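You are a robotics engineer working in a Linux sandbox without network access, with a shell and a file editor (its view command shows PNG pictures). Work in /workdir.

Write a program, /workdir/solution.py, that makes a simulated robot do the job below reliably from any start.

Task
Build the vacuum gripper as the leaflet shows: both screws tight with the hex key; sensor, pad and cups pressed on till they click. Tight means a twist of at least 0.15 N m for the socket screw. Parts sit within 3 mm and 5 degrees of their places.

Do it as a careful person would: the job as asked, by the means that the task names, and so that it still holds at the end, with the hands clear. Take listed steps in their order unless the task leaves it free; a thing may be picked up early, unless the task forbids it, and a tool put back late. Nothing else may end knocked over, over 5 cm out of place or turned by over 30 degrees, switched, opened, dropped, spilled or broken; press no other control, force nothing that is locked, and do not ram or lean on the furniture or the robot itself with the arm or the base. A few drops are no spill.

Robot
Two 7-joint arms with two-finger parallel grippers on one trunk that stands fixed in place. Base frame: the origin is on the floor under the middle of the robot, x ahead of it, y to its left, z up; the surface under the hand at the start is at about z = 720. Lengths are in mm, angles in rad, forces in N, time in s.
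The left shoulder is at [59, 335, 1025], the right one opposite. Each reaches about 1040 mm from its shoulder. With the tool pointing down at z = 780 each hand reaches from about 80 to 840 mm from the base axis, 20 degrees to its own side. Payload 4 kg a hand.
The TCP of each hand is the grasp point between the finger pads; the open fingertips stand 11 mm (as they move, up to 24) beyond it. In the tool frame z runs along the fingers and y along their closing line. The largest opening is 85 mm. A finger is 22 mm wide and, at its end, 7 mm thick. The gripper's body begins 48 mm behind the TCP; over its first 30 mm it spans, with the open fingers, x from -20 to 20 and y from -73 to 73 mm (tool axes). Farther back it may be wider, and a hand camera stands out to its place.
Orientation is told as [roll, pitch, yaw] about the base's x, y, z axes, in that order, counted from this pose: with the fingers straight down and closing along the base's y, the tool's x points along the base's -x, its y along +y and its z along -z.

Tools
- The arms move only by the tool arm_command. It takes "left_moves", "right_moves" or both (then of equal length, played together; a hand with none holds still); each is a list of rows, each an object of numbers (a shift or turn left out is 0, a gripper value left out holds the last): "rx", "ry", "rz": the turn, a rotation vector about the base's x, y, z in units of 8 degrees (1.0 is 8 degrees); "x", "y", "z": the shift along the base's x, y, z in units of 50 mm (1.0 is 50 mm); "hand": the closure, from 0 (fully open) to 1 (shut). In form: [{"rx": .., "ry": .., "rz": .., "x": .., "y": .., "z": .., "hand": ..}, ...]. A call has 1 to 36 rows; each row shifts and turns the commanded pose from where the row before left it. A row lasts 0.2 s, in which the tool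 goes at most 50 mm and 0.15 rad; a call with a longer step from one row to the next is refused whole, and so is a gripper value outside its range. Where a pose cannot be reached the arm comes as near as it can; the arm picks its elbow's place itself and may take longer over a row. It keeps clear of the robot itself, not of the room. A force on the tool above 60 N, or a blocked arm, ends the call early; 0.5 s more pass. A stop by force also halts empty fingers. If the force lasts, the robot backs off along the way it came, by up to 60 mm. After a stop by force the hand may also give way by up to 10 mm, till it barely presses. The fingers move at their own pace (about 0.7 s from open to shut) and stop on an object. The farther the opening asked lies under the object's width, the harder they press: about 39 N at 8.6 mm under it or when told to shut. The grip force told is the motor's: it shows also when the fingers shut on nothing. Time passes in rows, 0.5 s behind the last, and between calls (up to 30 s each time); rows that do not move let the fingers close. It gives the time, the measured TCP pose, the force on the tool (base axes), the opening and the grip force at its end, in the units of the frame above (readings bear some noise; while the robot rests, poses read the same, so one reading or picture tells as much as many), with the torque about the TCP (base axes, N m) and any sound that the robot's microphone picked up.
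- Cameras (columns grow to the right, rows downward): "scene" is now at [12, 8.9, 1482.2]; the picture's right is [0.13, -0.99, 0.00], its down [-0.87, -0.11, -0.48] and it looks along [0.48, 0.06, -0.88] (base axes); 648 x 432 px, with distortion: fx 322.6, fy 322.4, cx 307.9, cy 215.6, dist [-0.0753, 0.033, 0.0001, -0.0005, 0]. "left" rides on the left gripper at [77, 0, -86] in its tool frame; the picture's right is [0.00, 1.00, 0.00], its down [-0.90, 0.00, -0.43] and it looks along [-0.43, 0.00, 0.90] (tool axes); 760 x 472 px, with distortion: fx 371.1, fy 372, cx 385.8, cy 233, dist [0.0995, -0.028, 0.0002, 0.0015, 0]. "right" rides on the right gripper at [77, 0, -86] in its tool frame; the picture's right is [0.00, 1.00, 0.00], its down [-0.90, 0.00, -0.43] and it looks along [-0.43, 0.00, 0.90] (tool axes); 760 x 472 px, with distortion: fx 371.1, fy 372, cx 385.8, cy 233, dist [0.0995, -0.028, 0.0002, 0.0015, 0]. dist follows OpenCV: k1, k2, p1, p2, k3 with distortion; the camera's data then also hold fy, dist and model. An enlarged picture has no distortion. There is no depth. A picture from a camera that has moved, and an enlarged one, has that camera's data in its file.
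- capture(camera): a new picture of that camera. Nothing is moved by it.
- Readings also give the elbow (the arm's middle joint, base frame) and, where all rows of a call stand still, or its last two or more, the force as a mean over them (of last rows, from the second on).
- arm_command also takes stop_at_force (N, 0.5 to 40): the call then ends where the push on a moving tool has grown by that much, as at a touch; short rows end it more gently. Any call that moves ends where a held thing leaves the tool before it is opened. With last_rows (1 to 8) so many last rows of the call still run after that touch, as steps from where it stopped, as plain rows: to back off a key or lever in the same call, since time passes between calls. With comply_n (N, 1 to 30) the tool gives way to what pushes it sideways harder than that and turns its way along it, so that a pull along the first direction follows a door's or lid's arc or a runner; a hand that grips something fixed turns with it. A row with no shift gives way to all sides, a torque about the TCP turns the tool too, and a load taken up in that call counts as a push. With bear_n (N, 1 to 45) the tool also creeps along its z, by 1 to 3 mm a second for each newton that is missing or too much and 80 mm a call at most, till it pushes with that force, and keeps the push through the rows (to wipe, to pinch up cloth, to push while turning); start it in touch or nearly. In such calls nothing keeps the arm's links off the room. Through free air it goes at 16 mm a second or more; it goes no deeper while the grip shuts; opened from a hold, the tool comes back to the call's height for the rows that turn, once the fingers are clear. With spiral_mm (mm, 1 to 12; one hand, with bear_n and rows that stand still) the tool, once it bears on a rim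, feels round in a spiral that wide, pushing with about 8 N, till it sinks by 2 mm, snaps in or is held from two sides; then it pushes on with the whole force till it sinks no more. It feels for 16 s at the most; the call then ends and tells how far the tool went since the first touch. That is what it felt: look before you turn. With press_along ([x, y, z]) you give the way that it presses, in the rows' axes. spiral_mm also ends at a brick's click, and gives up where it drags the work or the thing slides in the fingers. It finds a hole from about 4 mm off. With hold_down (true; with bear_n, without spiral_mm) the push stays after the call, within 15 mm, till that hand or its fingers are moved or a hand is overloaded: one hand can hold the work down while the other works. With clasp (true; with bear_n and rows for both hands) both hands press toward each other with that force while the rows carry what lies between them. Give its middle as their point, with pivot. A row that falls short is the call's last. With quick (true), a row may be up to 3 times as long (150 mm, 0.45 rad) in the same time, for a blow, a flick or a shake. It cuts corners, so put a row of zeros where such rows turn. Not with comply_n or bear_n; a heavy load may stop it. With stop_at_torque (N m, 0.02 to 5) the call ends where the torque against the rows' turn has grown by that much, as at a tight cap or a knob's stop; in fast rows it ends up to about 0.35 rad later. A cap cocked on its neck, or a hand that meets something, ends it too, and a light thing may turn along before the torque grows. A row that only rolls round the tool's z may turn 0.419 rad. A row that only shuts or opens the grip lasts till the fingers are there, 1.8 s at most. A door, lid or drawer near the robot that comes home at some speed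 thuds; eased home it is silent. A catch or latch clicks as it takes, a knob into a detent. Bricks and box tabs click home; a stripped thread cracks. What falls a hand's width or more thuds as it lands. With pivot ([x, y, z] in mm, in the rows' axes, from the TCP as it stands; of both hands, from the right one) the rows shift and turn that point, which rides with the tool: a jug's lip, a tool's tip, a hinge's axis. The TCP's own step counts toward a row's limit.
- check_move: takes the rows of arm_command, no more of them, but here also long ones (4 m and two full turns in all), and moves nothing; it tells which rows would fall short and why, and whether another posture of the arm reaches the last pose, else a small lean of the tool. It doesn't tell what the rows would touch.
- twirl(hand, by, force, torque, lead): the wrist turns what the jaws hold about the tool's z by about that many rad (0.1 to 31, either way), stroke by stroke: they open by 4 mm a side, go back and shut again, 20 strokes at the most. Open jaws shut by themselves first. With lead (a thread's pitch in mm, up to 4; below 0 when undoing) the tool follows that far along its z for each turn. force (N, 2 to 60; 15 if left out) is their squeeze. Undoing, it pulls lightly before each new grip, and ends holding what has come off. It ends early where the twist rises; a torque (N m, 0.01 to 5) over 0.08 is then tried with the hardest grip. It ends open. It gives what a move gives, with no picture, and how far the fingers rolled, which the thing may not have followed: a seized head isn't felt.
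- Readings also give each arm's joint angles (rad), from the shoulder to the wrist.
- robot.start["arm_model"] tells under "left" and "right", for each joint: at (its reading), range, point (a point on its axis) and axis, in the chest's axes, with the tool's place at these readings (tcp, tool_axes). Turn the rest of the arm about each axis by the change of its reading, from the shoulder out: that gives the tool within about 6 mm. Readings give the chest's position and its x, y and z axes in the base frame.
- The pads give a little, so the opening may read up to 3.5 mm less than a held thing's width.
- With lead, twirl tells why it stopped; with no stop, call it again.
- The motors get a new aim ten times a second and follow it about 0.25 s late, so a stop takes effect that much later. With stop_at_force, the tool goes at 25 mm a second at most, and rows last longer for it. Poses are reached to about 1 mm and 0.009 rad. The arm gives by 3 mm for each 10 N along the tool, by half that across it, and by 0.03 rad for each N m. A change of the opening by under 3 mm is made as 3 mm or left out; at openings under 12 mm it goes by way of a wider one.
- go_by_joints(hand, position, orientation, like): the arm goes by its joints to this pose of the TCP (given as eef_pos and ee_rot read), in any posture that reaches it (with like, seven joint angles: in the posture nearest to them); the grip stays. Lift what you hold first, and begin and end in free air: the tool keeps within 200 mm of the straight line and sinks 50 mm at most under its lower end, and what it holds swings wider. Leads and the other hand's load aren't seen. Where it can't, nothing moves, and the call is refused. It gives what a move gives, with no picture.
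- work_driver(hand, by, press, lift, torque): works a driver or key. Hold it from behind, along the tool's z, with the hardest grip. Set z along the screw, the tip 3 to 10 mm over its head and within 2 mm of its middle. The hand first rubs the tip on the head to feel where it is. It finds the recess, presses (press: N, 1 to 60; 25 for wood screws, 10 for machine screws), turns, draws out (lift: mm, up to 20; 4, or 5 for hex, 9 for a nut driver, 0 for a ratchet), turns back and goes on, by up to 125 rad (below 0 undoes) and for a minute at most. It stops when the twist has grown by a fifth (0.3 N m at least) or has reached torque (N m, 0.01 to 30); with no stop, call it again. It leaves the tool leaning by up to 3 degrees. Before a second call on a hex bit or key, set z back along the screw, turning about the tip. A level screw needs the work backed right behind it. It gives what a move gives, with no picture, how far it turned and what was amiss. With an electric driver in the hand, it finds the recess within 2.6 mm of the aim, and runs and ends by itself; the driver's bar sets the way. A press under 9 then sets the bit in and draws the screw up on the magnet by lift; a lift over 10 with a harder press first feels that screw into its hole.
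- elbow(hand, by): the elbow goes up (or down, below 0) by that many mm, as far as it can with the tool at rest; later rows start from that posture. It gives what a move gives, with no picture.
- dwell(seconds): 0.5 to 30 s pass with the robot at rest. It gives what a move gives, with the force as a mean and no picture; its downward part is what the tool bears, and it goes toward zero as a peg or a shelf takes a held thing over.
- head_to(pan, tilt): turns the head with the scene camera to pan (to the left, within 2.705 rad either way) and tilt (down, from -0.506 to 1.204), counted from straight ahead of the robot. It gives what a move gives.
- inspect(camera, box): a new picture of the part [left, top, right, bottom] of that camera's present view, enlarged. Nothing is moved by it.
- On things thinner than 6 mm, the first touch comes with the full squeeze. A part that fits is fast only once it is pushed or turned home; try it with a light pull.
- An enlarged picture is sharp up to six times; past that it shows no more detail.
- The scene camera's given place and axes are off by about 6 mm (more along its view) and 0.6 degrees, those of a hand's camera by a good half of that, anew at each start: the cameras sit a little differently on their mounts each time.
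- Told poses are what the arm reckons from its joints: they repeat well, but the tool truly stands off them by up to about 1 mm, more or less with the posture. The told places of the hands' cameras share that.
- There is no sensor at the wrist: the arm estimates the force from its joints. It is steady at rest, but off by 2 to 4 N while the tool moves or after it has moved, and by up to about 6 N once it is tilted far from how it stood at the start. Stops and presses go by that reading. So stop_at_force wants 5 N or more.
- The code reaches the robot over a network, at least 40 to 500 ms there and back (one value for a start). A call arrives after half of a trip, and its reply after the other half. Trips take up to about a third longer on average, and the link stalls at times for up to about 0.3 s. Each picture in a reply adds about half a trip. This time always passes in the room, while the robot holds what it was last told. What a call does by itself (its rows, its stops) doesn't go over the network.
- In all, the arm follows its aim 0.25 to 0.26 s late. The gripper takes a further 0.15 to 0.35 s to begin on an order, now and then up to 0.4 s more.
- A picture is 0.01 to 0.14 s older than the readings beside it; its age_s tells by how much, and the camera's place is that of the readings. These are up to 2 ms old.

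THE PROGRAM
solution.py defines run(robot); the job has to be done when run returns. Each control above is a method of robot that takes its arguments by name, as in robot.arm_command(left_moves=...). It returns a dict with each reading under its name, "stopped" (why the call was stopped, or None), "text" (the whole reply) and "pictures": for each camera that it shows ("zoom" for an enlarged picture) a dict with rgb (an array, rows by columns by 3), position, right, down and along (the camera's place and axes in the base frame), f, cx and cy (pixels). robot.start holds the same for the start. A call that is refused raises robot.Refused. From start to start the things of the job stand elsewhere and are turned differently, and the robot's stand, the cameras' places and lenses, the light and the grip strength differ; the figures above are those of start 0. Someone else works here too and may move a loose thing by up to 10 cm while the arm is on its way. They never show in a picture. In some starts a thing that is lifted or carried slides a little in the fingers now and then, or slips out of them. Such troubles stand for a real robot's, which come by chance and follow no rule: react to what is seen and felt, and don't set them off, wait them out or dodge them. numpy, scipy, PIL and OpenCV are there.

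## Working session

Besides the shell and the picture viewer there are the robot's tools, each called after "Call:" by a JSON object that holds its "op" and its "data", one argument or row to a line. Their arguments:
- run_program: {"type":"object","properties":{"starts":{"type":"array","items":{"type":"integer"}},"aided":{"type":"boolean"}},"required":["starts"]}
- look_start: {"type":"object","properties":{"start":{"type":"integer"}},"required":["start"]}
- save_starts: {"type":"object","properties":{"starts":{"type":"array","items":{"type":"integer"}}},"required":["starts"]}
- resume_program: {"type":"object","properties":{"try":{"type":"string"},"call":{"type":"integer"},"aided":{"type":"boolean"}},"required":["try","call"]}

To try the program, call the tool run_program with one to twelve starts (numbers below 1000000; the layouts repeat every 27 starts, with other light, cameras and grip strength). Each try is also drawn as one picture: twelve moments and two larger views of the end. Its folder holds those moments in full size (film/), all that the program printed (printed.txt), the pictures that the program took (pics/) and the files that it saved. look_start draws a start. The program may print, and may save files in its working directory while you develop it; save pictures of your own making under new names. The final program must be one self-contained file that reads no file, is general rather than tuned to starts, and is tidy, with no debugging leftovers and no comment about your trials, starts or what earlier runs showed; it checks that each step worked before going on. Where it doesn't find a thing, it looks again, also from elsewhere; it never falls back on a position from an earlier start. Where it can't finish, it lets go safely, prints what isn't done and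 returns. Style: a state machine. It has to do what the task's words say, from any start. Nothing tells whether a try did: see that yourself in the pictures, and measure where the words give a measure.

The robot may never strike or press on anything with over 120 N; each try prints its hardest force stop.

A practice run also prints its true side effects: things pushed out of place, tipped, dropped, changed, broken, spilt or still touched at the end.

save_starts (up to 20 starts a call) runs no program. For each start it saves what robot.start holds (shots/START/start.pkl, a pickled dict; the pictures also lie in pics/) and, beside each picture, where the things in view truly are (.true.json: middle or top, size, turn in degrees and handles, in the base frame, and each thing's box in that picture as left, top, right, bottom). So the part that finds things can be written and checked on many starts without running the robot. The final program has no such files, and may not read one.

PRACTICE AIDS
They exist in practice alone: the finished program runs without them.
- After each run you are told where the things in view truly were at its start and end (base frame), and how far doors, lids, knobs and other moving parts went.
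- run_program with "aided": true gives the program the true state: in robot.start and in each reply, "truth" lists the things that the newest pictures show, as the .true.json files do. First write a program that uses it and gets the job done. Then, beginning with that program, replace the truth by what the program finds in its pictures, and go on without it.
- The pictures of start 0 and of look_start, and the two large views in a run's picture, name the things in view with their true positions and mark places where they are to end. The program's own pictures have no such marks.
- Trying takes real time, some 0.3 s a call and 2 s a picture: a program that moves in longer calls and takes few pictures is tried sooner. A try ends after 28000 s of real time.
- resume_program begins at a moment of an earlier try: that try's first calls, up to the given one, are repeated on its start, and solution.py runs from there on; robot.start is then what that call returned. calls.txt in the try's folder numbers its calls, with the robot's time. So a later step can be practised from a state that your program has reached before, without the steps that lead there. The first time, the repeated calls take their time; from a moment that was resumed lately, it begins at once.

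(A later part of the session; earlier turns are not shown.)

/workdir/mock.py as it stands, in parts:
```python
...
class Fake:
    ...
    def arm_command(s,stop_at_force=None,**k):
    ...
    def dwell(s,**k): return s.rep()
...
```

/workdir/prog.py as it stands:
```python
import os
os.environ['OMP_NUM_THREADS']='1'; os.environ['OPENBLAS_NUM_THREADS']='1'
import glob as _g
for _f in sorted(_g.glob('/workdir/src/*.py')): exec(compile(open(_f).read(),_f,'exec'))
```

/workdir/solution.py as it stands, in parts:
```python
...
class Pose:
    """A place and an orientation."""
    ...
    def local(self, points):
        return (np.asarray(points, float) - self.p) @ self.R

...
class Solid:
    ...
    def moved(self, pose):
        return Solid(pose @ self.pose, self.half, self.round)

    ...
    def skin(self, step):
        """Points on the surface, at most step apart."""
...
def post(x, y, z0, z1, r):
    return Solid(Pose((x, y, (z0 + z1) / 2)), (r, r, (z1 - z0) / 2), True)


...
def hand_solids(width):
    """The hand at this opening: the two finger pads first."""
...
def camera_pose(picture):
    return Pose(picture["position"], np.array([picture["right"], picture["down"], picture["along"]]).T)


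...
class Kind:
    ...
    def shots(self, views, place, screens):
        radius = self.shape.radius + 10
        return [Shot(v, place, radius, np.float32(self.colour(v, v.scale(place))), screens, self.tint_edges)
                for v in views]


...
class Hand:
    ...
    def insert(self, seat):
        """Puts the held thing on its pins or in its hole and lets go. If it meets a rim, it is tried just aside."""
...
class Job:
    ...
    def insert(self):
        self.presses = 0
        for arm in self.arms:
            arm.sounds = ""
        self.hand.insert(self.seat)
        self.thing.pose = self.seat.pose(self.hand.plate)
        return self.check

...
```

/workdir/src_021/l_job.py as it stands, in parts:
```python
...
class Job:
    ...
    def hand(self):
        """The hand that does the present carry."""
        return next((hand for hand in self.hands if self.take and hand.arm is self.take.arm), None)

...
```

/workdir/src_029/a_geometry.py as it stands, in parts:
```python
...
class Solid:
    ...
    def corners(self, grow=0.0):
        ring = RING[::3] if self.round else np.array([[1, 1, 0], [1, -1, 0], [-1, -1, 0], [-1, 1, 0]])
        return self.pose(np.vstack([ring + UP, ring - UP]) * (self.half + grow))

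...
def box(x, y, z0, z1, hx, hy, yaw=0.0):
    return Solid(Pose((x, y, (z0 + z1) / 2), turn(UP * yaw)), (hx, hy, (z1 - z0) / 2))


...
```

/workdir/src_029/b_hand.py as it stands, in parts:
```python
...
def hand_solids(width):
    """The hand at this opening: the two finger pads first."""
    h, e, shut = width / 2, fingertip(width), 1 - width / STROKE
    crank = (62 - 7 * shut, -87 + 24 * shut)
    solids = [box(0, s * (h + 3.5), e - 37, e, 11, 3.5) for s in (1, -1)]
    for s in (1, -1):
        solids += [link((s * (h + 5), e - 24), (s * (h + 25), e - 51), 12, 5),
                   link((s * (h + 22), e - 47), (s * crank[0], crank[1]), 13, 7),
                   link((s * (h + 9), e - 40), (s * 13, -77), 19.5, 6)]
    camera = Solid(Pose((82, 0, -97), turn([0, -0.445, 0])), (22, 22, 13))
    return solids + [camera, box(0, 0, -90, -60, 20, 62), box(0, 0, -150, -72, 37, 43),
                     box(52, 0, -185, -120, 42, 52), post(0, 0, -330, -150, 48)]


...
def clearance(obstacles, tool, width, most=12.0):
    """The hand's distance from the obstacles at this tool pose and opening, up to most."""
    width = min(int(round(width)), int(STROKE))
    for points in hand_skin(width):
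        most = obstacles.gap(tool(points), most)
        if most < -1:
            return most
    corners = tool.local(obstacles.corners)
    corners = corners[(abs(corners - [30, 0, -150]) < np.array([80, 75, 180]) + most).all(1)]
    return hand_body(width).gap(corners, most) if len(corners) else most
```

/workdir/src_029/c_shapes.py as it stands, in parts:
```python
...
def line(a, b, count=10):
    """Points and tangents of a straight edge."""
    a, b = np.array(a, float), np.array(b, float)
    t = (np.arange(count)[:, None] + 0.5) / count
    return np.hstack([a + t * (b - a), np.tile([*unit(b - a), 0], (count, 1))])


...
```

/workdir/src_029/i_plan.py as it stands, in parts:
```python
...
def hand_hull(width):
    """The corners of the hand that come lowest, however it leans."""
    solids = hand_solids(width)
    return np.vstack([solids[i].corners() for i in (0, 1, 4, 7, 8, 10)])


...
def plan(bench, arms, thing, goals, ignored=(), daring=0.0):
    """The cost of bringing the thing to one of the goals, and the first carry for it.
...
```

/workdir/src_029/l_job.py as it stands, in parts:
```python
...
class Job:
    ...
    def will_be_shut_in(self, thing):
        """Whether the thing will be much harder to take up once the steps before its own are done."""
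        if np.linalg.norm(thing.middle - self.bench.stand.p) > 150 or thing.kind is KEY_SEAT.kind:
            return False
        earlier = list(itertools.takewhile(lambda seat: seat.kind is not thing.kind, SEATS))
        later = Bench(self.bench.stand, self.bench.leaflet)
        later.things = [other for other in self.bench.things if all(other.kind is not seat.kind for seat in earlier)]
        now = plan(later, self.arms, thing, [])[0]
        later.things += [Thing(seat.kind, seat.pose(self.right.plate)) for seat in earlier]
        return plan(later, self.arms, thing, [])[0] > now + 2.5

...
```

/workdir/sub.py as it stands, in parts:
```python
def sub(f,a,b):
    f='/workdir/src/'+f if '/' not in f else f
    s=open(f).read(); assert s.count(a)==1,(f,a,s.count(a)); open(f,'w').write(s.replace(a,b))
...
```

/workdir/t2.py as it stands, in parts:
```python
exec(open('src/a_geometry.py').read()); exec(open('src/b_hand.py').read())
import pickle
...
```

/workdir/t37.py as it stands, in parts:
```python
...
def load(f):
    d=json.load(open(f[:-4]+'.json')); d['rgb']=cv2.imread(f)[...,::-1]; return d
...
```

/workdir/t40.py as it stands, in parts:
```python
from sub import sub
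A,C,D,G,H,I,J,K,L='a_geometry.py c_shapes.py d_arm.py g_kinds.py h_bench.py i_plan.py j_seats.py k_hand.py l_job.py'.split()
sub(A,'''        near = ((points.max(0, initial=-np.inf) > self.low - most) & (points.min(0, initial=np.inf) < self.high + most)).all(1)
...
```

View /workdir/v/hand.png

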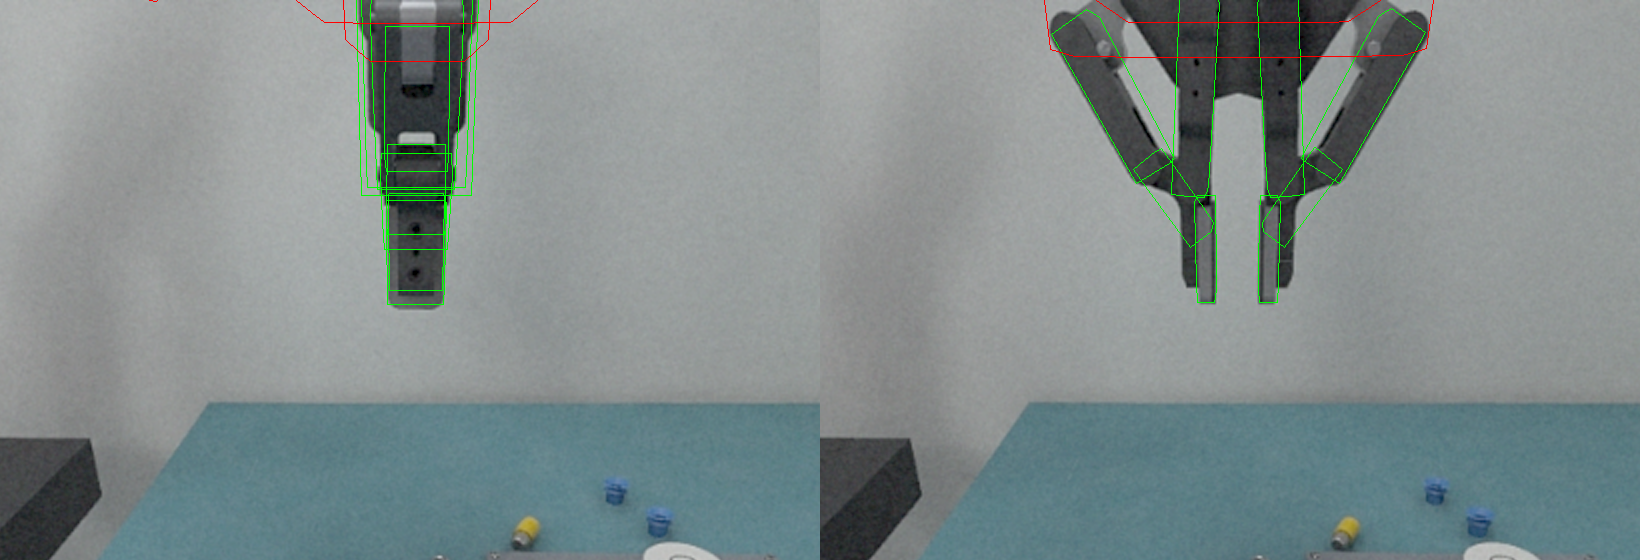

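```bash
cd /workdir && ls runs/006_start0 | head; cat runs/006_start0/calls.txt | cut -c1-200 | head -40; sed -n 60,189p src/d_arm.py; cat wrapper.py
```

```text
calls.txt
film
film.png
pics
printed.txt
shots.pkl
solution.py
1 1.6 s arm_command
2 4.3 s arm_command
3 4.5 s inspect
4 6.4 s arm_command
5 6.6 s inspect
6 10.3 s arm_command
7 10.5 s inspect
8 14.2 s arm_command
9 14.4 s inspect
10 16.4 s arm_command
11 16.5 s inspect
12 20.3 s arm_command
13 20.4 s inspect
14 22.2 s arm_command
15 22.3 s inspect
16 25.5 s arm_command
17 25.6 s inspect
18 29.4 s arm_command
19 29.6 s inspect
20 33.3 s arm_command
21 33.5 s inspect
22 35.6 s arm_command
23 35.8 s inspect
24 39.5 s arm_command
25 39.6 s inspect
26 45.8 s arm_command
27 46.0 s inspect
28 49.3 s arm_command
29 53.0 s arm_command
30 55.6 s arm_command
31 56.7 s arm_command
32 56.8 s capture
33 57.1 s capture
34 58.9 s arm_command
35 59.0 s capture
36 59.2 s capture
37 60.8 s arm_command
38 61.0 s capture
39 61.2 s capture
40 62.9 s arm_command

    def parked_other(self):
        """The room that the other hand takes up while it is parked."""
        x, y, z = self.parking.p
        return post(x + 20, -y, z - 30, z + 400, 110)

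    def azimuth(self, p):
        return np.arctan2(p[..., 1] - self.shoulder[1], p[..., 0] - self.shoulder[0])

    def leaning(self, p, lean=0.0, twist=0.0):
        """The orientation at p that leans away from the shoulder, twisted from the natural yaw."""
        a = self.azimuth(p)
        return tool_turn(np.multiply.outer(-lean, heading(a + np.pi / 2)), a + np.pi + twist)

    def strain(self, p, R):
        """How awkward tool poses are with the elbow up; infinite where the arm cannot take them."""
        z = R[..., 2]
        span = p - WRIST_TO_TCP * z - self.shoulder
        reach = np.linalg.norm(span, axis=-1)
        out = unit(span)
        across = unit(np.cross(UP, out))
        cos = np.clip((UPPER_ARM ** 2 + reach ** 2 - FOREARM ** 2) / (2 * UPPER_ARM * reach), -1, 1)[..., None]
        forearm = unit(span - UPPER_ARM * (cos * out + np.sqrt(1 - cos ** 2) * np.cross(out, across)))
        roll = abs(np.arctan2((z * across).sum(-1), (z * np.cross(across, forearm)).sum(-1)))
        bend = angle(z, forearm)
        spin = angle(R[..., 1], np.cross(z, forearm))
        twist = abs(wrap(lean_and_yaw(R)[1] - self.azimuth(p) - np.pi))
        ahead = span[..., 0]
        excess = [(reach - 690) / 25, (420 - reach) / 40, (0.55 - bend) / 0.2, (bend - 1.75) / 0.15,
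                  (spin - 1.7) / 0.5, roll / 1.3, twist / 2.2, (180 - ahead) / 50]
        able = ((reach > 345) & (reach < 731) & (bend > 0.25) & (bend < 1.97) & (ahead > 110)
                & (roll < 1.9) & (spin < 2.55) & (twist < 2.55))
        return np.where(able, sum(np.maximum(e, 0) ** 2 for e in excess), np.inf)

    def reluctance(self, tool):
        """The cost of trying a tool pose that is much like those tried before."""
        return 2.0 * sum(tool.distance(tried) < 25 for tried in self.tried)

    def within_reach(self, pose, reach=715.0):
        """The pose, drawn toward the shoulder if the arm would have to stretch for it."""
        span = pose.p - WRIST_TO_TCP * pose.axis - self.shoulder
        excess = np.hypot(*span[:2]) - np.sqrt(reach ** 2 - span[2] ** 2)
        return pose + -max(excess, 0) * unit(span * [1, 1, 0])

    def between(self, start, goal, step, twist_near=0.0):
        """Poses from start to goal, a row apart, on the side of the turn that the wrist allows."""
        (lean0, yaw0), (lean1, yaw1) = lean_and_yaw(start.R), lean_and_yaw(goal.R)
        middle0, middle1 = self.azimuth(start.p) + np.pi + twist_near, self.azimuth(goal.p) + np.pi
        yaw0, yaw1 = middle0 + wrap(yaw0 - middle0), middle1 + wrap(yaw1 - middle1)
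        turned = np.hypot(np.linalg.norm(lean1 - lean0), yaw1 - yaw0)
        n = int(np.ceil(max(1, np.linalg.norm(goal.p - start.p) / step, turned / 0.13)))
        return [Pose(start.p + t * (goal.p - start.p), tool_turn(lean0 + t * (lean1 - lean0), yaw0 + t * (yaw1 - yaw0)))
                for t in np.arange(1, n + 1) / n]

    def rows(self, legs):
        """Rows of arm_command for legs of (goal pose, mm per row), from where the tool stands."""
        rows, last, twist = [], self.pose, -self.side * self.read("joint angles")[6]
        for goal, step in legs:
            for pose in self.between(last, goal, step, twist):
                spin = Rotation.from_matrix(pose.R @ last.R.T).as_rotvec() / np.radians(8)
                values = [*(pose.p - last.p) / 50, *spin]
                rows.append(dict(zip(("x", "y", "z", "rx", "ry", "rz"), map(float, values))))
                last = pose
            twist = 0.0
        return rows

    def call(self, tool, **arguments):
        self.reply = getattr(self.robot, tool)(**arguments)
        self.at_rest = tool == "dwell"
        self.sounds += "".join(line for line in self.reply["text"].split("\n") if line.startswith("heard"))
        if "left the tool" in (self.reply["stopped"] or ""):
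            raise Slipped("the fingers have closed further on the part")
        return self.reply["stopped"]

    def play(self, rows, **options):
        """Plays the rows; tells why they were stopped, if they were."""
        for i in range(0, len(rows), 36):
            stopped = self.call("arm_command", **{self.name + "_moves": rows[i:i + 36]}, **options)
            if stopped:
                return stopped
        return None

    def rest(self):
        """Waits till the last move has died away."""
        if not self.at_rest:
            self.call("dwell", seconds=0.5)

    def go(self, legs, width=None):
        """Moves through free air, and sets the opening on the way."""
        rows = self.rows(legs)
        if width is not None:
            rows[0]["hand"] = float(np.clip(1 - width / STROKE, 0, 1))
        stopped = self.play(rows)
        goal = legs[-1][0]
        if not stopped and self.pose.distance(goal) > 8:
            stopped = self.play(self.rows([(goal, 25)]))
        if stopped or self.pose.distance(goal) > 12:
            raise Trouble(f"the {self.name} arm did not get to its goal ({stopped})")

    def settle(self, goal, tolerance=0.5):
        """Takes out what is left of the error after a move."""
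        for gain in (1.0, 0.7, 0.7):
            pose = self.pose
            if np.linalg.norm(pose.p - goal.p) < tolerance and pose.distance(goal) < tolerance + 0.8:
                return
            self.play(self.rows([(Pose(pose.p + gain * (goal.p - pose.p), goal.R), 8)]) + [{}])

    def feel(self, goal, step=5.0):
        """Moves slowly to the goal or to a touch; tells how far it stayed short along the way."""
        way = unit(goal.p - self.pose.p)
        self.play(self.rows([(goal, step)]), stop_at_force=6.0)
        return float((goal.p - self.pose.p) @ way)

    def approach(self, goal):
        """Moves slowly to the goal; tells if it got there. With the noisy force reading, one stop proves no touch."""
        return any(self.feel(goal) < 2.5 for _ in range(2))

    def set_width(self, width):
        """Opens or shuts the fingers. A soft part that gives way in them is taken for one that has left."""
        with contextlib.suppress(Slipped):
            self.play([{"hand": float(np.clip(1 - width / STROKE, 0, 1))}])

    def raise_elbow(self):
        """Brings the elbow back up if it has swung out to the side."""
        pose = self.pose
        across = unit(np.cross(UP, pose.p - WRIST_TO_TCP * pose.axis - self.shoulder))
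        if abs((self.read("elbow") - self.shoulder) @ across) > 90:
            self.call("elbow", hand=self.name, by=200)


import sys
sys.path.insert(0,'/workdir')
import dev
def run(robot): dev.run(robot)
```

```bash
cd /workdir && cat > exp_030.py <<'E'
import sys, pickle
sys.path.insert(0,'/workdir')
import numpy as np
import prog as P
def run(robot):
    out=[]
    def shot():
        r=robot.dwell(seconds=0.6); p=robot.capture(camera='right')['pictures']['right']
        out.append({**p,'st':{k:v for k,v in r.items() if k not in('text','pictures')}})
    robot.arm_command(left_moves=[{'z':-0.85,'hand':0.7},{'z':-0.85},{'z':-0.85}])
    shot()
    for k in range(3):
        robot.arm_command(left_moves=[{'rz':45/8/6}]*6); shot()
    robot.arm_command(left_moves=[{'rz':-45/8/6}]*24); shot()
    robot.arm_command(left_moves=[{'rz':-45/8/6}]*6); shot()
    pickle.dump(out,open('shots.pkl','wb'))
E
cp exp_030.py solution.py
```

```text
(no output)
```

Call:
{"op": "resume_program", "data": {
  "try": "006_start0",
  "call": 31,
  "aided": true
}}

```text
start 0: the program ran to its end; ended at 81 s after 18 calls; force stops 0; side effects: none; picture: runs/030_start0/film.png
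truly, at the start (base frame, mm): flange gasket middle [588.0, -221.0, 736.0], turned -91.0 degrees; gripper plate middle [477.0, -8.0, 741.0], turned 65.0 degrees; stem spring middle [499.0, 257.0, 728.0], turned 112.0 degrees; guide collar middle [550.0, 173.0, 731.0], turned 105.0 degrees; stem spring middle [665.0, 169.0, 734.0], turned 101.0 degrees; guide collar middle [702.0, -39.0, 729.0], turned -108.0 degrees; stem spring middle [480.0, 126.0, 728.0], turned -118.0 degrees; guide collar middle [767.0, 6.0, 725.0], turned -18.0 degrees; stem spring middle [750.0, -45.0, 728.0], turned -100.0 degrees; guide collar middle [596.0, 125.0, 731.0], turned 41.0 degrees; lifting pad middle [666.0, 230.0, 739.0], turned -60.0 degrees; cell sensor middle [568.0, 305.0, 728.0], turned 64.0 degrees; socket screw middle [667.0, -264.0, 731.0], turned 57.0 degrees; socket screw middle [579.0, -389.0, 725.0], turned 104.0 degrees; suction cup middle [761.0, -107.0, 729.0], turned 57.0 degrees; suction cup middle [679.0, 324.0, 729.0], turned 121.0 degrees
truly, at the end (base frame, mm): flange gasket middle [588.0, -221.0, 736.0], turned -91.0 degrees; gripper plate middle [477.0, -8.0, 741.0], turned 65.0 degrees; stem spring middle [499.0, 257.0, 728.0], turned 112.0 degrees; guide collar middle [550.0, 173.0, 731.0], turned 105.0 degrees; stem spring middle [665.0, 169.0, 734.0], turned 101.0 degrees; guide collar middle [702.0, -39.0, 729.0], turned -108.0 degrees; stem spring middle [480.0, 126.0, 728.0], turned -118.0 degrees; guide collar middle [767.0, 6.0, 725.0], turned -18.0 degrees; stem spring middle [750.0, -45.0, 728.0], turned -100.0 degrees; guide collar middle [596.0, 125.0, 731.0], turned 41.0 degrees; lifting pad middle [666.0, 230.0, 739.0], turned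 -60.0 degrees; cell sensor middle [568.0, 305.0, 728.0], turned 64.0 degrees; socket screw middle [579.0, -389.0, 725.0], turned 104.0 degrees; suction cup middle [761.0, -107.0, 729.0], turned 57.0 degrees; suction cup middle [679.0, 324.0, 729.0], turned 121.0 degrees; suction cup middle [658.0, 377.0, 729.0], turned 136.0 degrees
```

```bash
cd /workdir && cp solution_027.py solution.py && cat > t58.py <<'E'
import pickle, sys, numpy as np, cv2, prog as P
from scipy.spatial.transform import Rotation
s=pickle.load(open('runs/030_start0/shots.pkl','rb'))
ims=[]
for i in map(int,sys.argv[1:]):
    e=s[i]; st=e['st']
    tool=P.Pose(st['left_eef_pos'],Rotation.from_euler('xyz',st['left_ee_rot']).as_matrix()@P.DOWNWARD)
    cam=P.camera_pose(e); K=np.array([[e['f'],0,e['cx']],[0,e['fy'],e['cy']],[0,0,1.]])
    S=2
    im=cv2.resize(np.ascontiguousarray(e['rgb'][...,::-1]),None,fx=S,fy=S,interpolation=cv2.INTER_CUBIC)
    im=np.clip(255*(im/255.)**0.6,0,255).astype(np.uint8)
    def pr(pts):
        c=cam.local(pts); px,_=cv2.projectPoints(c,np.zeros(3),np.zeros(3),K,np.array(e['dist'],float)); return (px[:,0]+0.5)*S-0.5
    for j,so in enumerate(P.hand_solids(round(st['left_opening']))):
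        pts=so.moved(tool).skin(8); pts=pts[cam.local(pts)[:,2]>30]; c=cam.local(pts); pts=pts[np.hypot(c[:,0],c[:,1])/c[:,2]<1.2]
        if len(pts)>3: cv2.polylines(im,[cv2.convexHull(np.int32(pr(pts)))],True,(0,255,0) if j<8 else (0,0,255),1)
    print(i,tool.local(cam.p).round())
    ims.append(im[:680,460:1080])
cv2.imwrite('v/hand.png',np.hstack(ims))
E
python3 t58.py 0 2 4
```

```text
0 [  -0. -307. -174.]
2 [ 307.    0. -173.]
4 [-217. -217. -173.]
```

View /workdir/v/hand.png

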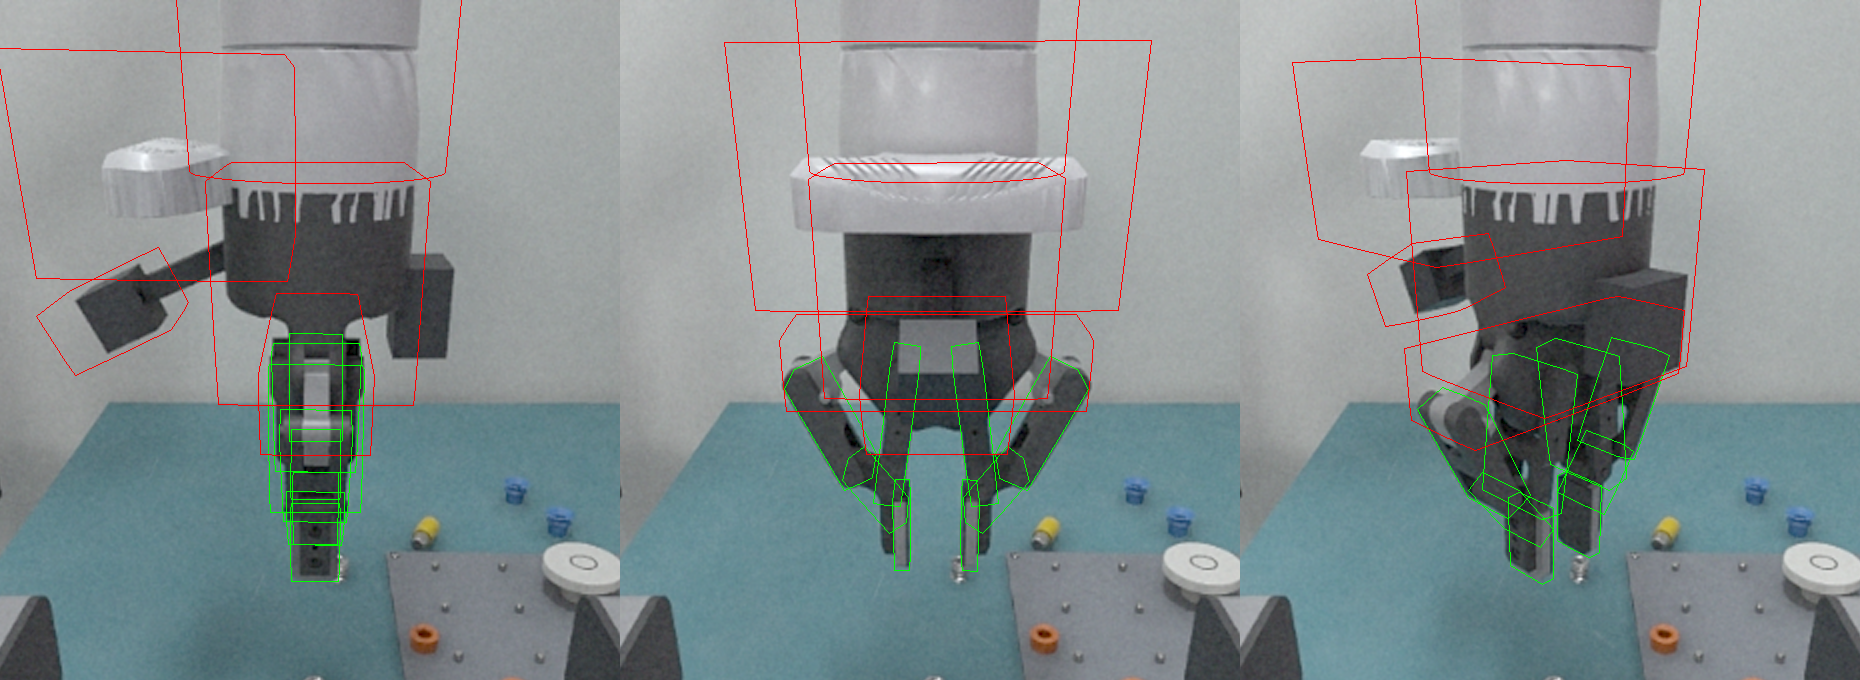

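```bash
cd /workdir && cat > t59.py <<'E'
import pickle, sys, numpy as np, cv2, prog as P
from scipy.spatial.transform import Rotation
s=pickle.load(open('runs/030_start0/shots.pkl','rb'))
ims=[]
B=P.box(-40,0,-119,-79,12,16)
for i in (0,4,5):
    e=s[i]; st=e['st']
    tool=P.Pose(st['left_eef_pos'],Rotation.from_euler('xyz',st['left_ee_rot']).as_matrix()@P.DOWNWARD)
    cam=P.camera_pose(e); K=np.array([[e['f'],0,e['cx']],[0,e['fy'],e['cy']],[0,0,1.]])
    S=4
    im=cv2.resize(np.ascontiguousarray(e['rgb'][...,::-1]),None,fx=S,fy=S,interpolation=cv2.INTER_CUBIC)
    im=np.clip(330*(im/255.)**0.6,0,255).astype(np.uint8)
    def pr(pts):
        c=cam.local(pts); px,_=cv2.projectPoints(c,np.zeros(3),np.zeros(3),K,np.array(e['dist'],float)); return (px[:,0]+0.5)*S-0.5
    c=np.int32(pr(B.moved(tool).corners()))
    for a,b in [(k,(k+1)%4) for k in range(4)]+[(4+k,4+(k+1)%4) for k in range(4)]+[(k,k+4) for k in range(4)]: cv2.line(im,tuple(map(int,c[a])),tuple(map(int,c[b])),(0,0,255),1)
    m=c.mean(0).astype(int); ims.append(im[m[1]-220:m[1]+220,m[0]-220:m[0]+220])
cv2.imwrite('v/hand.png',np.hstack(ims))
E
python3 t59.py
```

```text
(no output)
```

View /workdir/v/hand.png

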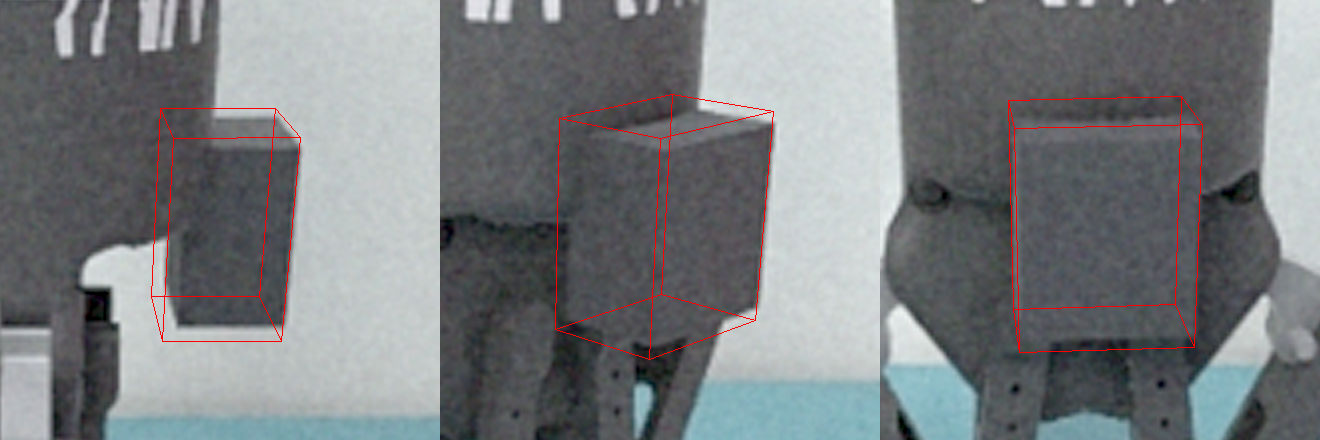

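```bash
cd /workdir && python3 - <<'E'
from sub import *
sub('b_hand.py',"""    return solids + [camera, box(0, 0, -90, -60, 20, 62), box(0, 0, -150, -72, 37, 43),
                     box(52, 0, -185, -120, 42, 52), post(0, 0, -330, -150, 48)]""",
"""    return solids + [camera, box(0, 0, -90, -60, 20, 62), box(0, 0, -150, -72, 37, 43), box(-41, 0, -119, -80, 13, 18),
                     box(52, 0, -185, -120, 42, 52), post(0, 0, -330, -150, 48)]""")
sub('b_hand.py',"[30, 0, -150]) < np.array([80, 75, 180])","[28, 0, -150]) < np.array([82, 75, 180])")
sub('i_plan.py',"(0, 1, 4, 7, 8, 10)","(0, 1, 4, 7, 8, 10, 11)")
sub('l_job.py',"""        return plan(later, self.arms, thing, [])[0] > now + 2.5""","""        return plan(later, self.arms, thing, [])[0] >= now + 2.5""")
E
cat src/l_job.py
```

```text
# ---------------------------------------------------------------------------------------------
# The job
# ---------------------------------------------------------------------------------------------

TROUBLES_PER_STEP = 15
ROUNDS_PER_STEP = 70
KEY_REACH = KEY.height - 36 + fingertip(16)
KEY_GRIPS = [(Pose(KEY_REACH * UP, R), 0.0, KEY_FROM_BEHIND) for R in KEY_FROM_BEHIND.tools]


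class Job:
    """The state machine. Each state is a method that gives the next state, or None at the end."""

    def __init__(self, robot):
        self.robot = robot
        self.left, self.right = self.hands = Hand(robot, "left"), Hand(robot, "right")
        self.left.other, self.right.other = self.right, self.left
        self.bench = None
        self.done, self.tight = {}, set()
        self.seat = self.thing = self.hand = self.take = self.leave = None
        self.headway = self.troubles = self.rounds = self.searches = self.presses = 0
        self.slipped = False

    def run(self):
        state = self.find_bench
        while state:
            try:
                state = state()
            except (Trouble, self.robot.Refused) as trouble:
                print(f"{state.__name__}: {trouble}")
                self.troubles += 1
                self.slipped = isinstance(trouble, Slipped)
                if self.troubles > TROUBLES_PER_STEP + 3:
                    state = self.report
                elif self.troubles > TROUBLES_PER_STEP:
                    state = self.finish
                else:
                    state = self.recover

    # What the states share

    @property
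    def arms(self):
        return [hand.arm for hand in self.hands]

    @property
    def key_is_home(self):
        keys = self.bench.of_kind(KEY_SEAT.kind) if self.bench else []
        return any(key.sure and self.bench.in_rack(key.pose) for key in keys)

    def hand_of(self, arm):
        return self.left if arm is self.left.arm else self.right

    def hand_for(self, place):
        """The hand that is at work if the place is not far over on the other side, else the one on that side."""
        return max(self.hands, key=lambda hand: hand.arm.side * place[1] + (0 if hand.parked else 140))

    def missing(self, kind):
        return sum(seat.kind is kind for seat in SEATS + [KEY_SEAT]) - len(self.bench.of_kind(kind))

    def scan(self, points, slant):
        """Yields pictures till all these points of the table have been seen."""
        screens = Obstacles(self.bench.screens())
        while len(points):
            hands = [self.hand_for(point) for point in points]
            hand = min(hands, key=lambda hand: hand.parked)
            own = points[[other is hand for other in hands]]
            first = own[(own[:, 1] * hand.arm.side - 0.1 * abs(own[:, 0] - hand.arm.pose.p[0])).argmax()]
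            near = own[np.linalg.norm(own - first, axis=1) < 135]
            aim = near[(np.linalg.norm(near[:, None] - points, axis=2) < 135).sum(1).argmax()]
            view = hand.observe(aim, 230, slant, 300)
            points = points[np.linalg.norm(points - aim, axis=1) > 70]
            if view:
                hidden = Obstacles(view.hand).hide(points, view.pose.p) | screens.hide(points, view.pose.p)
                points = points[hidden | ~view.inside(view.project(points), 25)]
                yield view

    def search(self, kinds, around, radius, thorough=False):
        """Looks over the table round a place, and adds the missing things of these kinds that it finds."""
        bench, kinds = self.bench, [kind for kind in kinds if self.missing(kind)]
        if not kinds:
            return
        points = bench.stand([(x, y, 15) for x in range(-375, 286, 30) for y in range(-585, 586, 30)])
        points = points[np.linalg.norm((points - around)[:, :2], axis=1) < radius]
        points = points[~Obstacles(bench.sheet(10)).hide(points, bench.stand((-400, 0, 2000)))]
        for kind, seen in sightings(kinds, self.scan(points, 0.55 if thorough else 0.25), bench, thorough).items():
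            least = kind.proof - (0.3 if thorough else 0.15)
            places = [place for value, place in seen[:self.missing(kind) + 3] if value > least]
            while places and self.missing(kind):
                likely = places[:self.missing(kind)]
                place = places.pop(int(np.argmin([self.hand_for(place).parked for place in likely])))
                pose = self.hand_for(place).locate(kind, place)
                if pose and all(np.linalg.norm(pose(kind.shape.middle) - thing.middle) > 8
                                for thing in bench.of_kind(kind)):
                    bench.things.append(Thing(kind, pose))

    def make_sure(self, thing):
        """Finds a thing again that may have moved, or forgets it if it is not near where it was."""
        pose = self.hand_for(thing.middle).locate(thing.kind, thing.middle, thing)
        if pose:
            thing.pose, thing.sure = pose, True
        else:
            self.bench.things.remove(thing)
            for thorough in (False, True):
                self.search([thing.kind], thing.middle, 150, thorough)

    def errand(self, things, goals):
        """Plans the next carry of one of the things, or of a thing that is in their way."""
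        bench, best = self.bench, (np.inf,)
        for thing in things:
            best = min(best, (*plan(bench, self.arms, thing, goals), thing), key=lambda b: b[0])
            if best[0] < CARRY_COST + 2.5:
                break
        if np.isinf(best[0]):
            best = self.unblock(things[0], goals)
        _, self.take, self.leave, self.thing = best
        return self.pick if self.take and self.thing.misses % 5 < 4 else self.push

    def unblock(self, thing, goals):
        """A carry that frees the thing of a neighbour, else one that passes closer to what is in the way."""
        bench, reach = self.bench, 70 + thing.kind.shape.radius
        near = sorted((other for other in bench.things if other is not thing and not other.seat
                       and np.linalg.norm(other.middle - thing.middle) < reach + other.kind.shape.radius),
                      key=lambda other: np.linalg.norm(other.middle - thing.middle))
        for count in range(1, len(near) + 1):
            if np.isfinite(plan(bench, self.arms, thing, goals, near[:count])[0]):
                aside = plan(bench, self.arms, near[count - 1], [])
                if np.isfinite(aside[0]):
                    return *aside, near[count - 1]
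        for daring in DARINGS[1:]:
            best = plan(bench, self.arms, thing, goals, daring=daring)
            if np.isfinite(best[0]):
                break
        return *best, thing

    def will_be_shut_in(self, thing):
        """Whether the thing will be much harder to take up once the steps before its own are done."""
        if np.linalg.norm(thing.middle - self.bench.stand.p) > 150 or thing.kind is KEY_SEAT.kind:
            return False
        earlier = list(itertools.takewhile(lambda seat: seat.kind is not thing.kind, SEATS))
        later = Bench(self.bench.stand, self.bench.leaflet)
        later.things = [other for other in self.bench.things if all(other.kind is not seat.kind for seat in earlier)]
        now = plan(later, self.arms, thing, [])[0]
        later.things += [Thing(seat.kind, seat.pose(self.right.plate)) for seat in earlier]
        return plan(later, self.arms, thing, [])[0] >= now + 2.5

    def start_afresh(self):
        """Forgets the tries at a step once the job has got further than ever before."""
        if len(self.done) + len(self.tight) > self.headway:
            self.headway = len(self.done) + len(self.tight)
            self.troubles = self.rounds = self.searches = self.presses = 0
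            for arm in self.arms:
                arm.sounds, arm.tried = "", []

    # The states

    def find_bench(self):
        for hand in self.hands:
            hand.park()
        self.left.arm.rest()
        height, width = self.robot.start["pictures"]["scene"]["rgb"].shape[:2]
        view = View(self.robot.inspect(camera="scene", box=[0, 0, width, height])["pictures"]["zoom"])
        stand = find_stand(view)
        leaflet, share = find_leaflet(view, stand)
        if share < 0.5:
            raise Trouble("the bench is not recognised")
        self.bench = self.left.bench = self.right.bench = Bench(stand, leaflet)
        self.bench.things.append(Thing(KEY_SEAT.kind, stand @ KEY_HOME, sure=False))
        return self.calibrate

    def calibrate(self):
        for hand in (self.right, self.left):
            if hand.calibrate(self.bench.stand) < 0.55:
                raise Trouble(f"the stand is not recognised by the {hand.arm.name} camera")
            self.bench.stand = hand.stand
        self.left.measure_leaflet()
        return self.survey

    def survey(self):
        """Finds the things: the big ones first, since parts of them look like small ones."""
        for big, thorough in itertools.product((True, False), (False, True, True)):
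            self.search([kind for kind in KINDS.values() if kind.big == big], self.bench.stand.p, 480, thorough)
        return self.choose

    def choose(self):
        """Decides what is to be done next."""
        bench = self.bench
        self.rounds += 1
        if self.rounds > ROUNDS_PER_STEP:
            return self.finish
        unsure = [thing for thing in bench.things if not thing.sure]
        if unsure:
            self.make_sure(unsure[0])
            return self.choose
        self.seat = next((seat for seat in SEATS if seat not in self.done), None) if self.key_is_home else KEY_SEAT
        if self.seat not in (KEY_SEAT, GASKET_SEAT, PLATE_SEAT, *SCREW_SEATS) and len(self.tight) < len(SCREW_SEATS):
            return self.fetch_key
        if not self.seat:
            return self.finish
        if self.seat is PLATE_SEAT:
            for thing in bench.things:
                if not thing.seat and thing.kind is not PLATE_SEAT.kind and self.will_be_shut_in(thing):
                    return self.errand([thing], [])
        things = [thing for thing in bench.of_kind(self.seat.kind) if not thing.seat]
        if not things:
            return self.look_again
        place = self.seat.pose(self.right.plate).p
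        things.sort(key=lambda thing: np.linalg.norm(thing.middle - place))
        if self.seat is not KEY_SEAT and self.seat.has(things[0].pose, self.right.plate) and self.presses < 3:
            self.thing, self.hand = things[0], self.hand_for(place)
            return self.check
        if np.linalg.norm(things[0].middle - place) < 30:
            things = things[:1]
        return self.errand(things, self.seat.goals(self.right.plate))

    def look_again(self):
        """Looks at the seat, then searches the whole table from ever other sides.

        In between, the other loose things are looked at again: the lost one may have knocked one from its place.
        """
        self.searches += 1
        if self.searches > 6:
            print(f"no {self.seat.kind.name} is found")
            return self.finish
        if self.searches == 1:
            self.bench.things.append(Thing(self.seat.kind, self.seat.pose(self.right.plate), sure=False))
        elif self.searches == 3:
            for thing in self.bench.things:
                thing.sure = bool(thing.seat)
        else:
            self.search([self.seat.kind], self.bench.stand.p, np.inf, thorough=self.searches > 2)
        return self.choose

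    def pick(self):
        self.hand = self.hand_of(self.take.arm)
        self.hand.pick(self.thing, self.take)
        return self.carry

    def push(self):
        """Pushes a thing that the fingers cannot get into the open."""
        self.thing.sure = False
        self.thing.misses += 1
        found = plan_push(self.bench, self.arms, self.thing)
        if not found:
            raise Trouble(f"the {self.thing.kind.name} cannot be got at")
        arm, tool, shift = found
        self.hand_of(arm).push(self.thing, tool, shift)
        return self.choose

    def carry(self):
        at_seat = np.linalg.norm((self.leave.pose.p - self.seat.pose(self.right.plate).p)[:2]) < 20
        if not at_seat or self.thing.kind is not self.seat.kind:
            return self.lay_down
        return self.return_key if self.seat is KEY_SEAT else self.insert

    def lay_down(self):
        self.hand.lay_down([self.leave.pose])
        return self.choose

    def insert(self):
        self.presses = 0
        for arm in self.arms:
            arm.sounds = ""
        self.hand.insert(self.seat)
        self.thing.pose = self.seat.pose(self.hand.plate)
        return self.check

    def check(self):
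        """Looks whether the thing has come to its seat."""
        hand, thing, seat = self.hand, self.thing, self.seat
        thing.sure, views = False, []
        for look in range(3):
            if look:
                view = hand.observe(thing.middle, thing.kind.field, earlier=views, but=[thing],
                                    shrink=thing.kind.shrink)
                views = [view] if view else []
            pose, value = hand.refit(thing, thing.pose, [0.8, 0.8, 2, 0.02, 0.02, 0.02], views=views)
            if value > SEATED and seat.has(pose, hand.plate):
                return self.fasten
        thing.misses += 1
        if thing.misses > 2:
            self.bench.things.remove(thing)
        raise Trouble(f"the {seat.name} does not sit right")

    def fasten(self):
        """Presses the seated thing home if it has to click and has not yet."""
        if self.seat.click and not any("snap" in arm.sounds for arm in self.arms):
            self.presses += 1
            self.thing.sure = False
            poses = [(*hand.pressing_pose(self.thing, self.seat), hand) for hand in self.hands]
            _, tool, hand = min(poses, key=lambda p: p[0] + 1.5 * p[2].parked)
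            if not tool or not hand.press(tool):
                raise Trouble(f"the {self.seat.name} did not click")
        self.thing.sure, self.thing.seat, self.done[self.seat] = True, self.seat, self.thing
        self.thing.pose = self.seat.pose(self.hand.plate)
        self.start_afresh()
        return self.choose

    def fetch_key(self):
        self.hand, self.thing = self.right, self.bench.of_kind(KEY_SEAT.kind)[0]
        self.take = best_visit(self.bench, self.hand.arm, self.thing, KEY_GRIPS, [(self.thing.pose, 0.0)])
        if not self.take:
            self.thing.sure = False
            raise Trouble("the key cannot be reached")
        self.hand.pick(self.thing, self.take)
        return self.tighten

    def tighten(self):
        """Tightens the next screw. One that does not turn at all is looked at again."""
        hand, seat = self.hand, next(seat for seat in SCREW_SEATS if seat not in self.tight)
        screw = self.done[seat]
        for _ in range(3):
            hand.measure_key()
            if np.linalg.norm((hand.grip.p - KEY_REACH * UP) * [1, 1, 0.3]) > 3:
                raise Trouble("the key has slid in the fingers")
            if hand.drive(screw):
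                self.tight.add(seat)
                screw.pose += -SCREW_TRAVEL * UP
                self.start_afresh()
                return self.tighten if len(self.tight) < len(SCREW_SEATS) else self.return_key
        if screw.sunk < 0.5:
            del self.done[seat]
            screw.sure, screw.seat = False, None
        raise Trouble(f"the {seat.name} does not get tight")

    def return_key(self):
        if self.hand.hold is KEY_FROM_BEHIND:
            self.hand.measure_key()
        self.hand.insert(KEY_SEAT)
        return self.choose

    def recover(self):
        """Frees the hands after a trouble."""
        if not self.bench:
            return self.find_bench
        if not (self.left.stand and self.right.stand):
            return self.calibrate
        hand = self.hand
        if not hand or not hand.held:
            return self.choose
        thing = hand.held
        if not hand.still_holds():
            hand.let_go()
            seat = next(seat for seat in (self.seat, KEY_SEAT, *SEATS) if seat.kind is thing.kind).pose(hand.plate)
            at_seat = np.linalg.norm((thing.pose.p - seat.p)[:2]) < 20
            thing.pose = seat if at_seat else thing.pose + UP * (TABLE + 12 - thing.middle[2])
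        elif hand.hold is KEY_FROM_BEHIND:
            return self.return_key
        elif self.troubles % 4 and self.slipped:
            return self.carry
        else:
            hand.put_aside()
        return self.choose

    def finish(self):
        for hand in self.hands:
            if hand.held:
                hand.put_aside()
        for hand in self.hands:
            hand.park()
        return self.report

    def report(self):
        open_ = [seat.name for seat in SEATS if seat not in self.done]
        open_ += [f"tightening the {seat.name}" for seat in SCREW_SEATS if seat not in self.tight]
        open_ += [] if self.key_is_home else ["making sure that the key is in its rack"]
        print("Not done: " + ", ".join(open_) if open_ else "The gripper is built.")


def run(robot):
    Job(robot).run()
```

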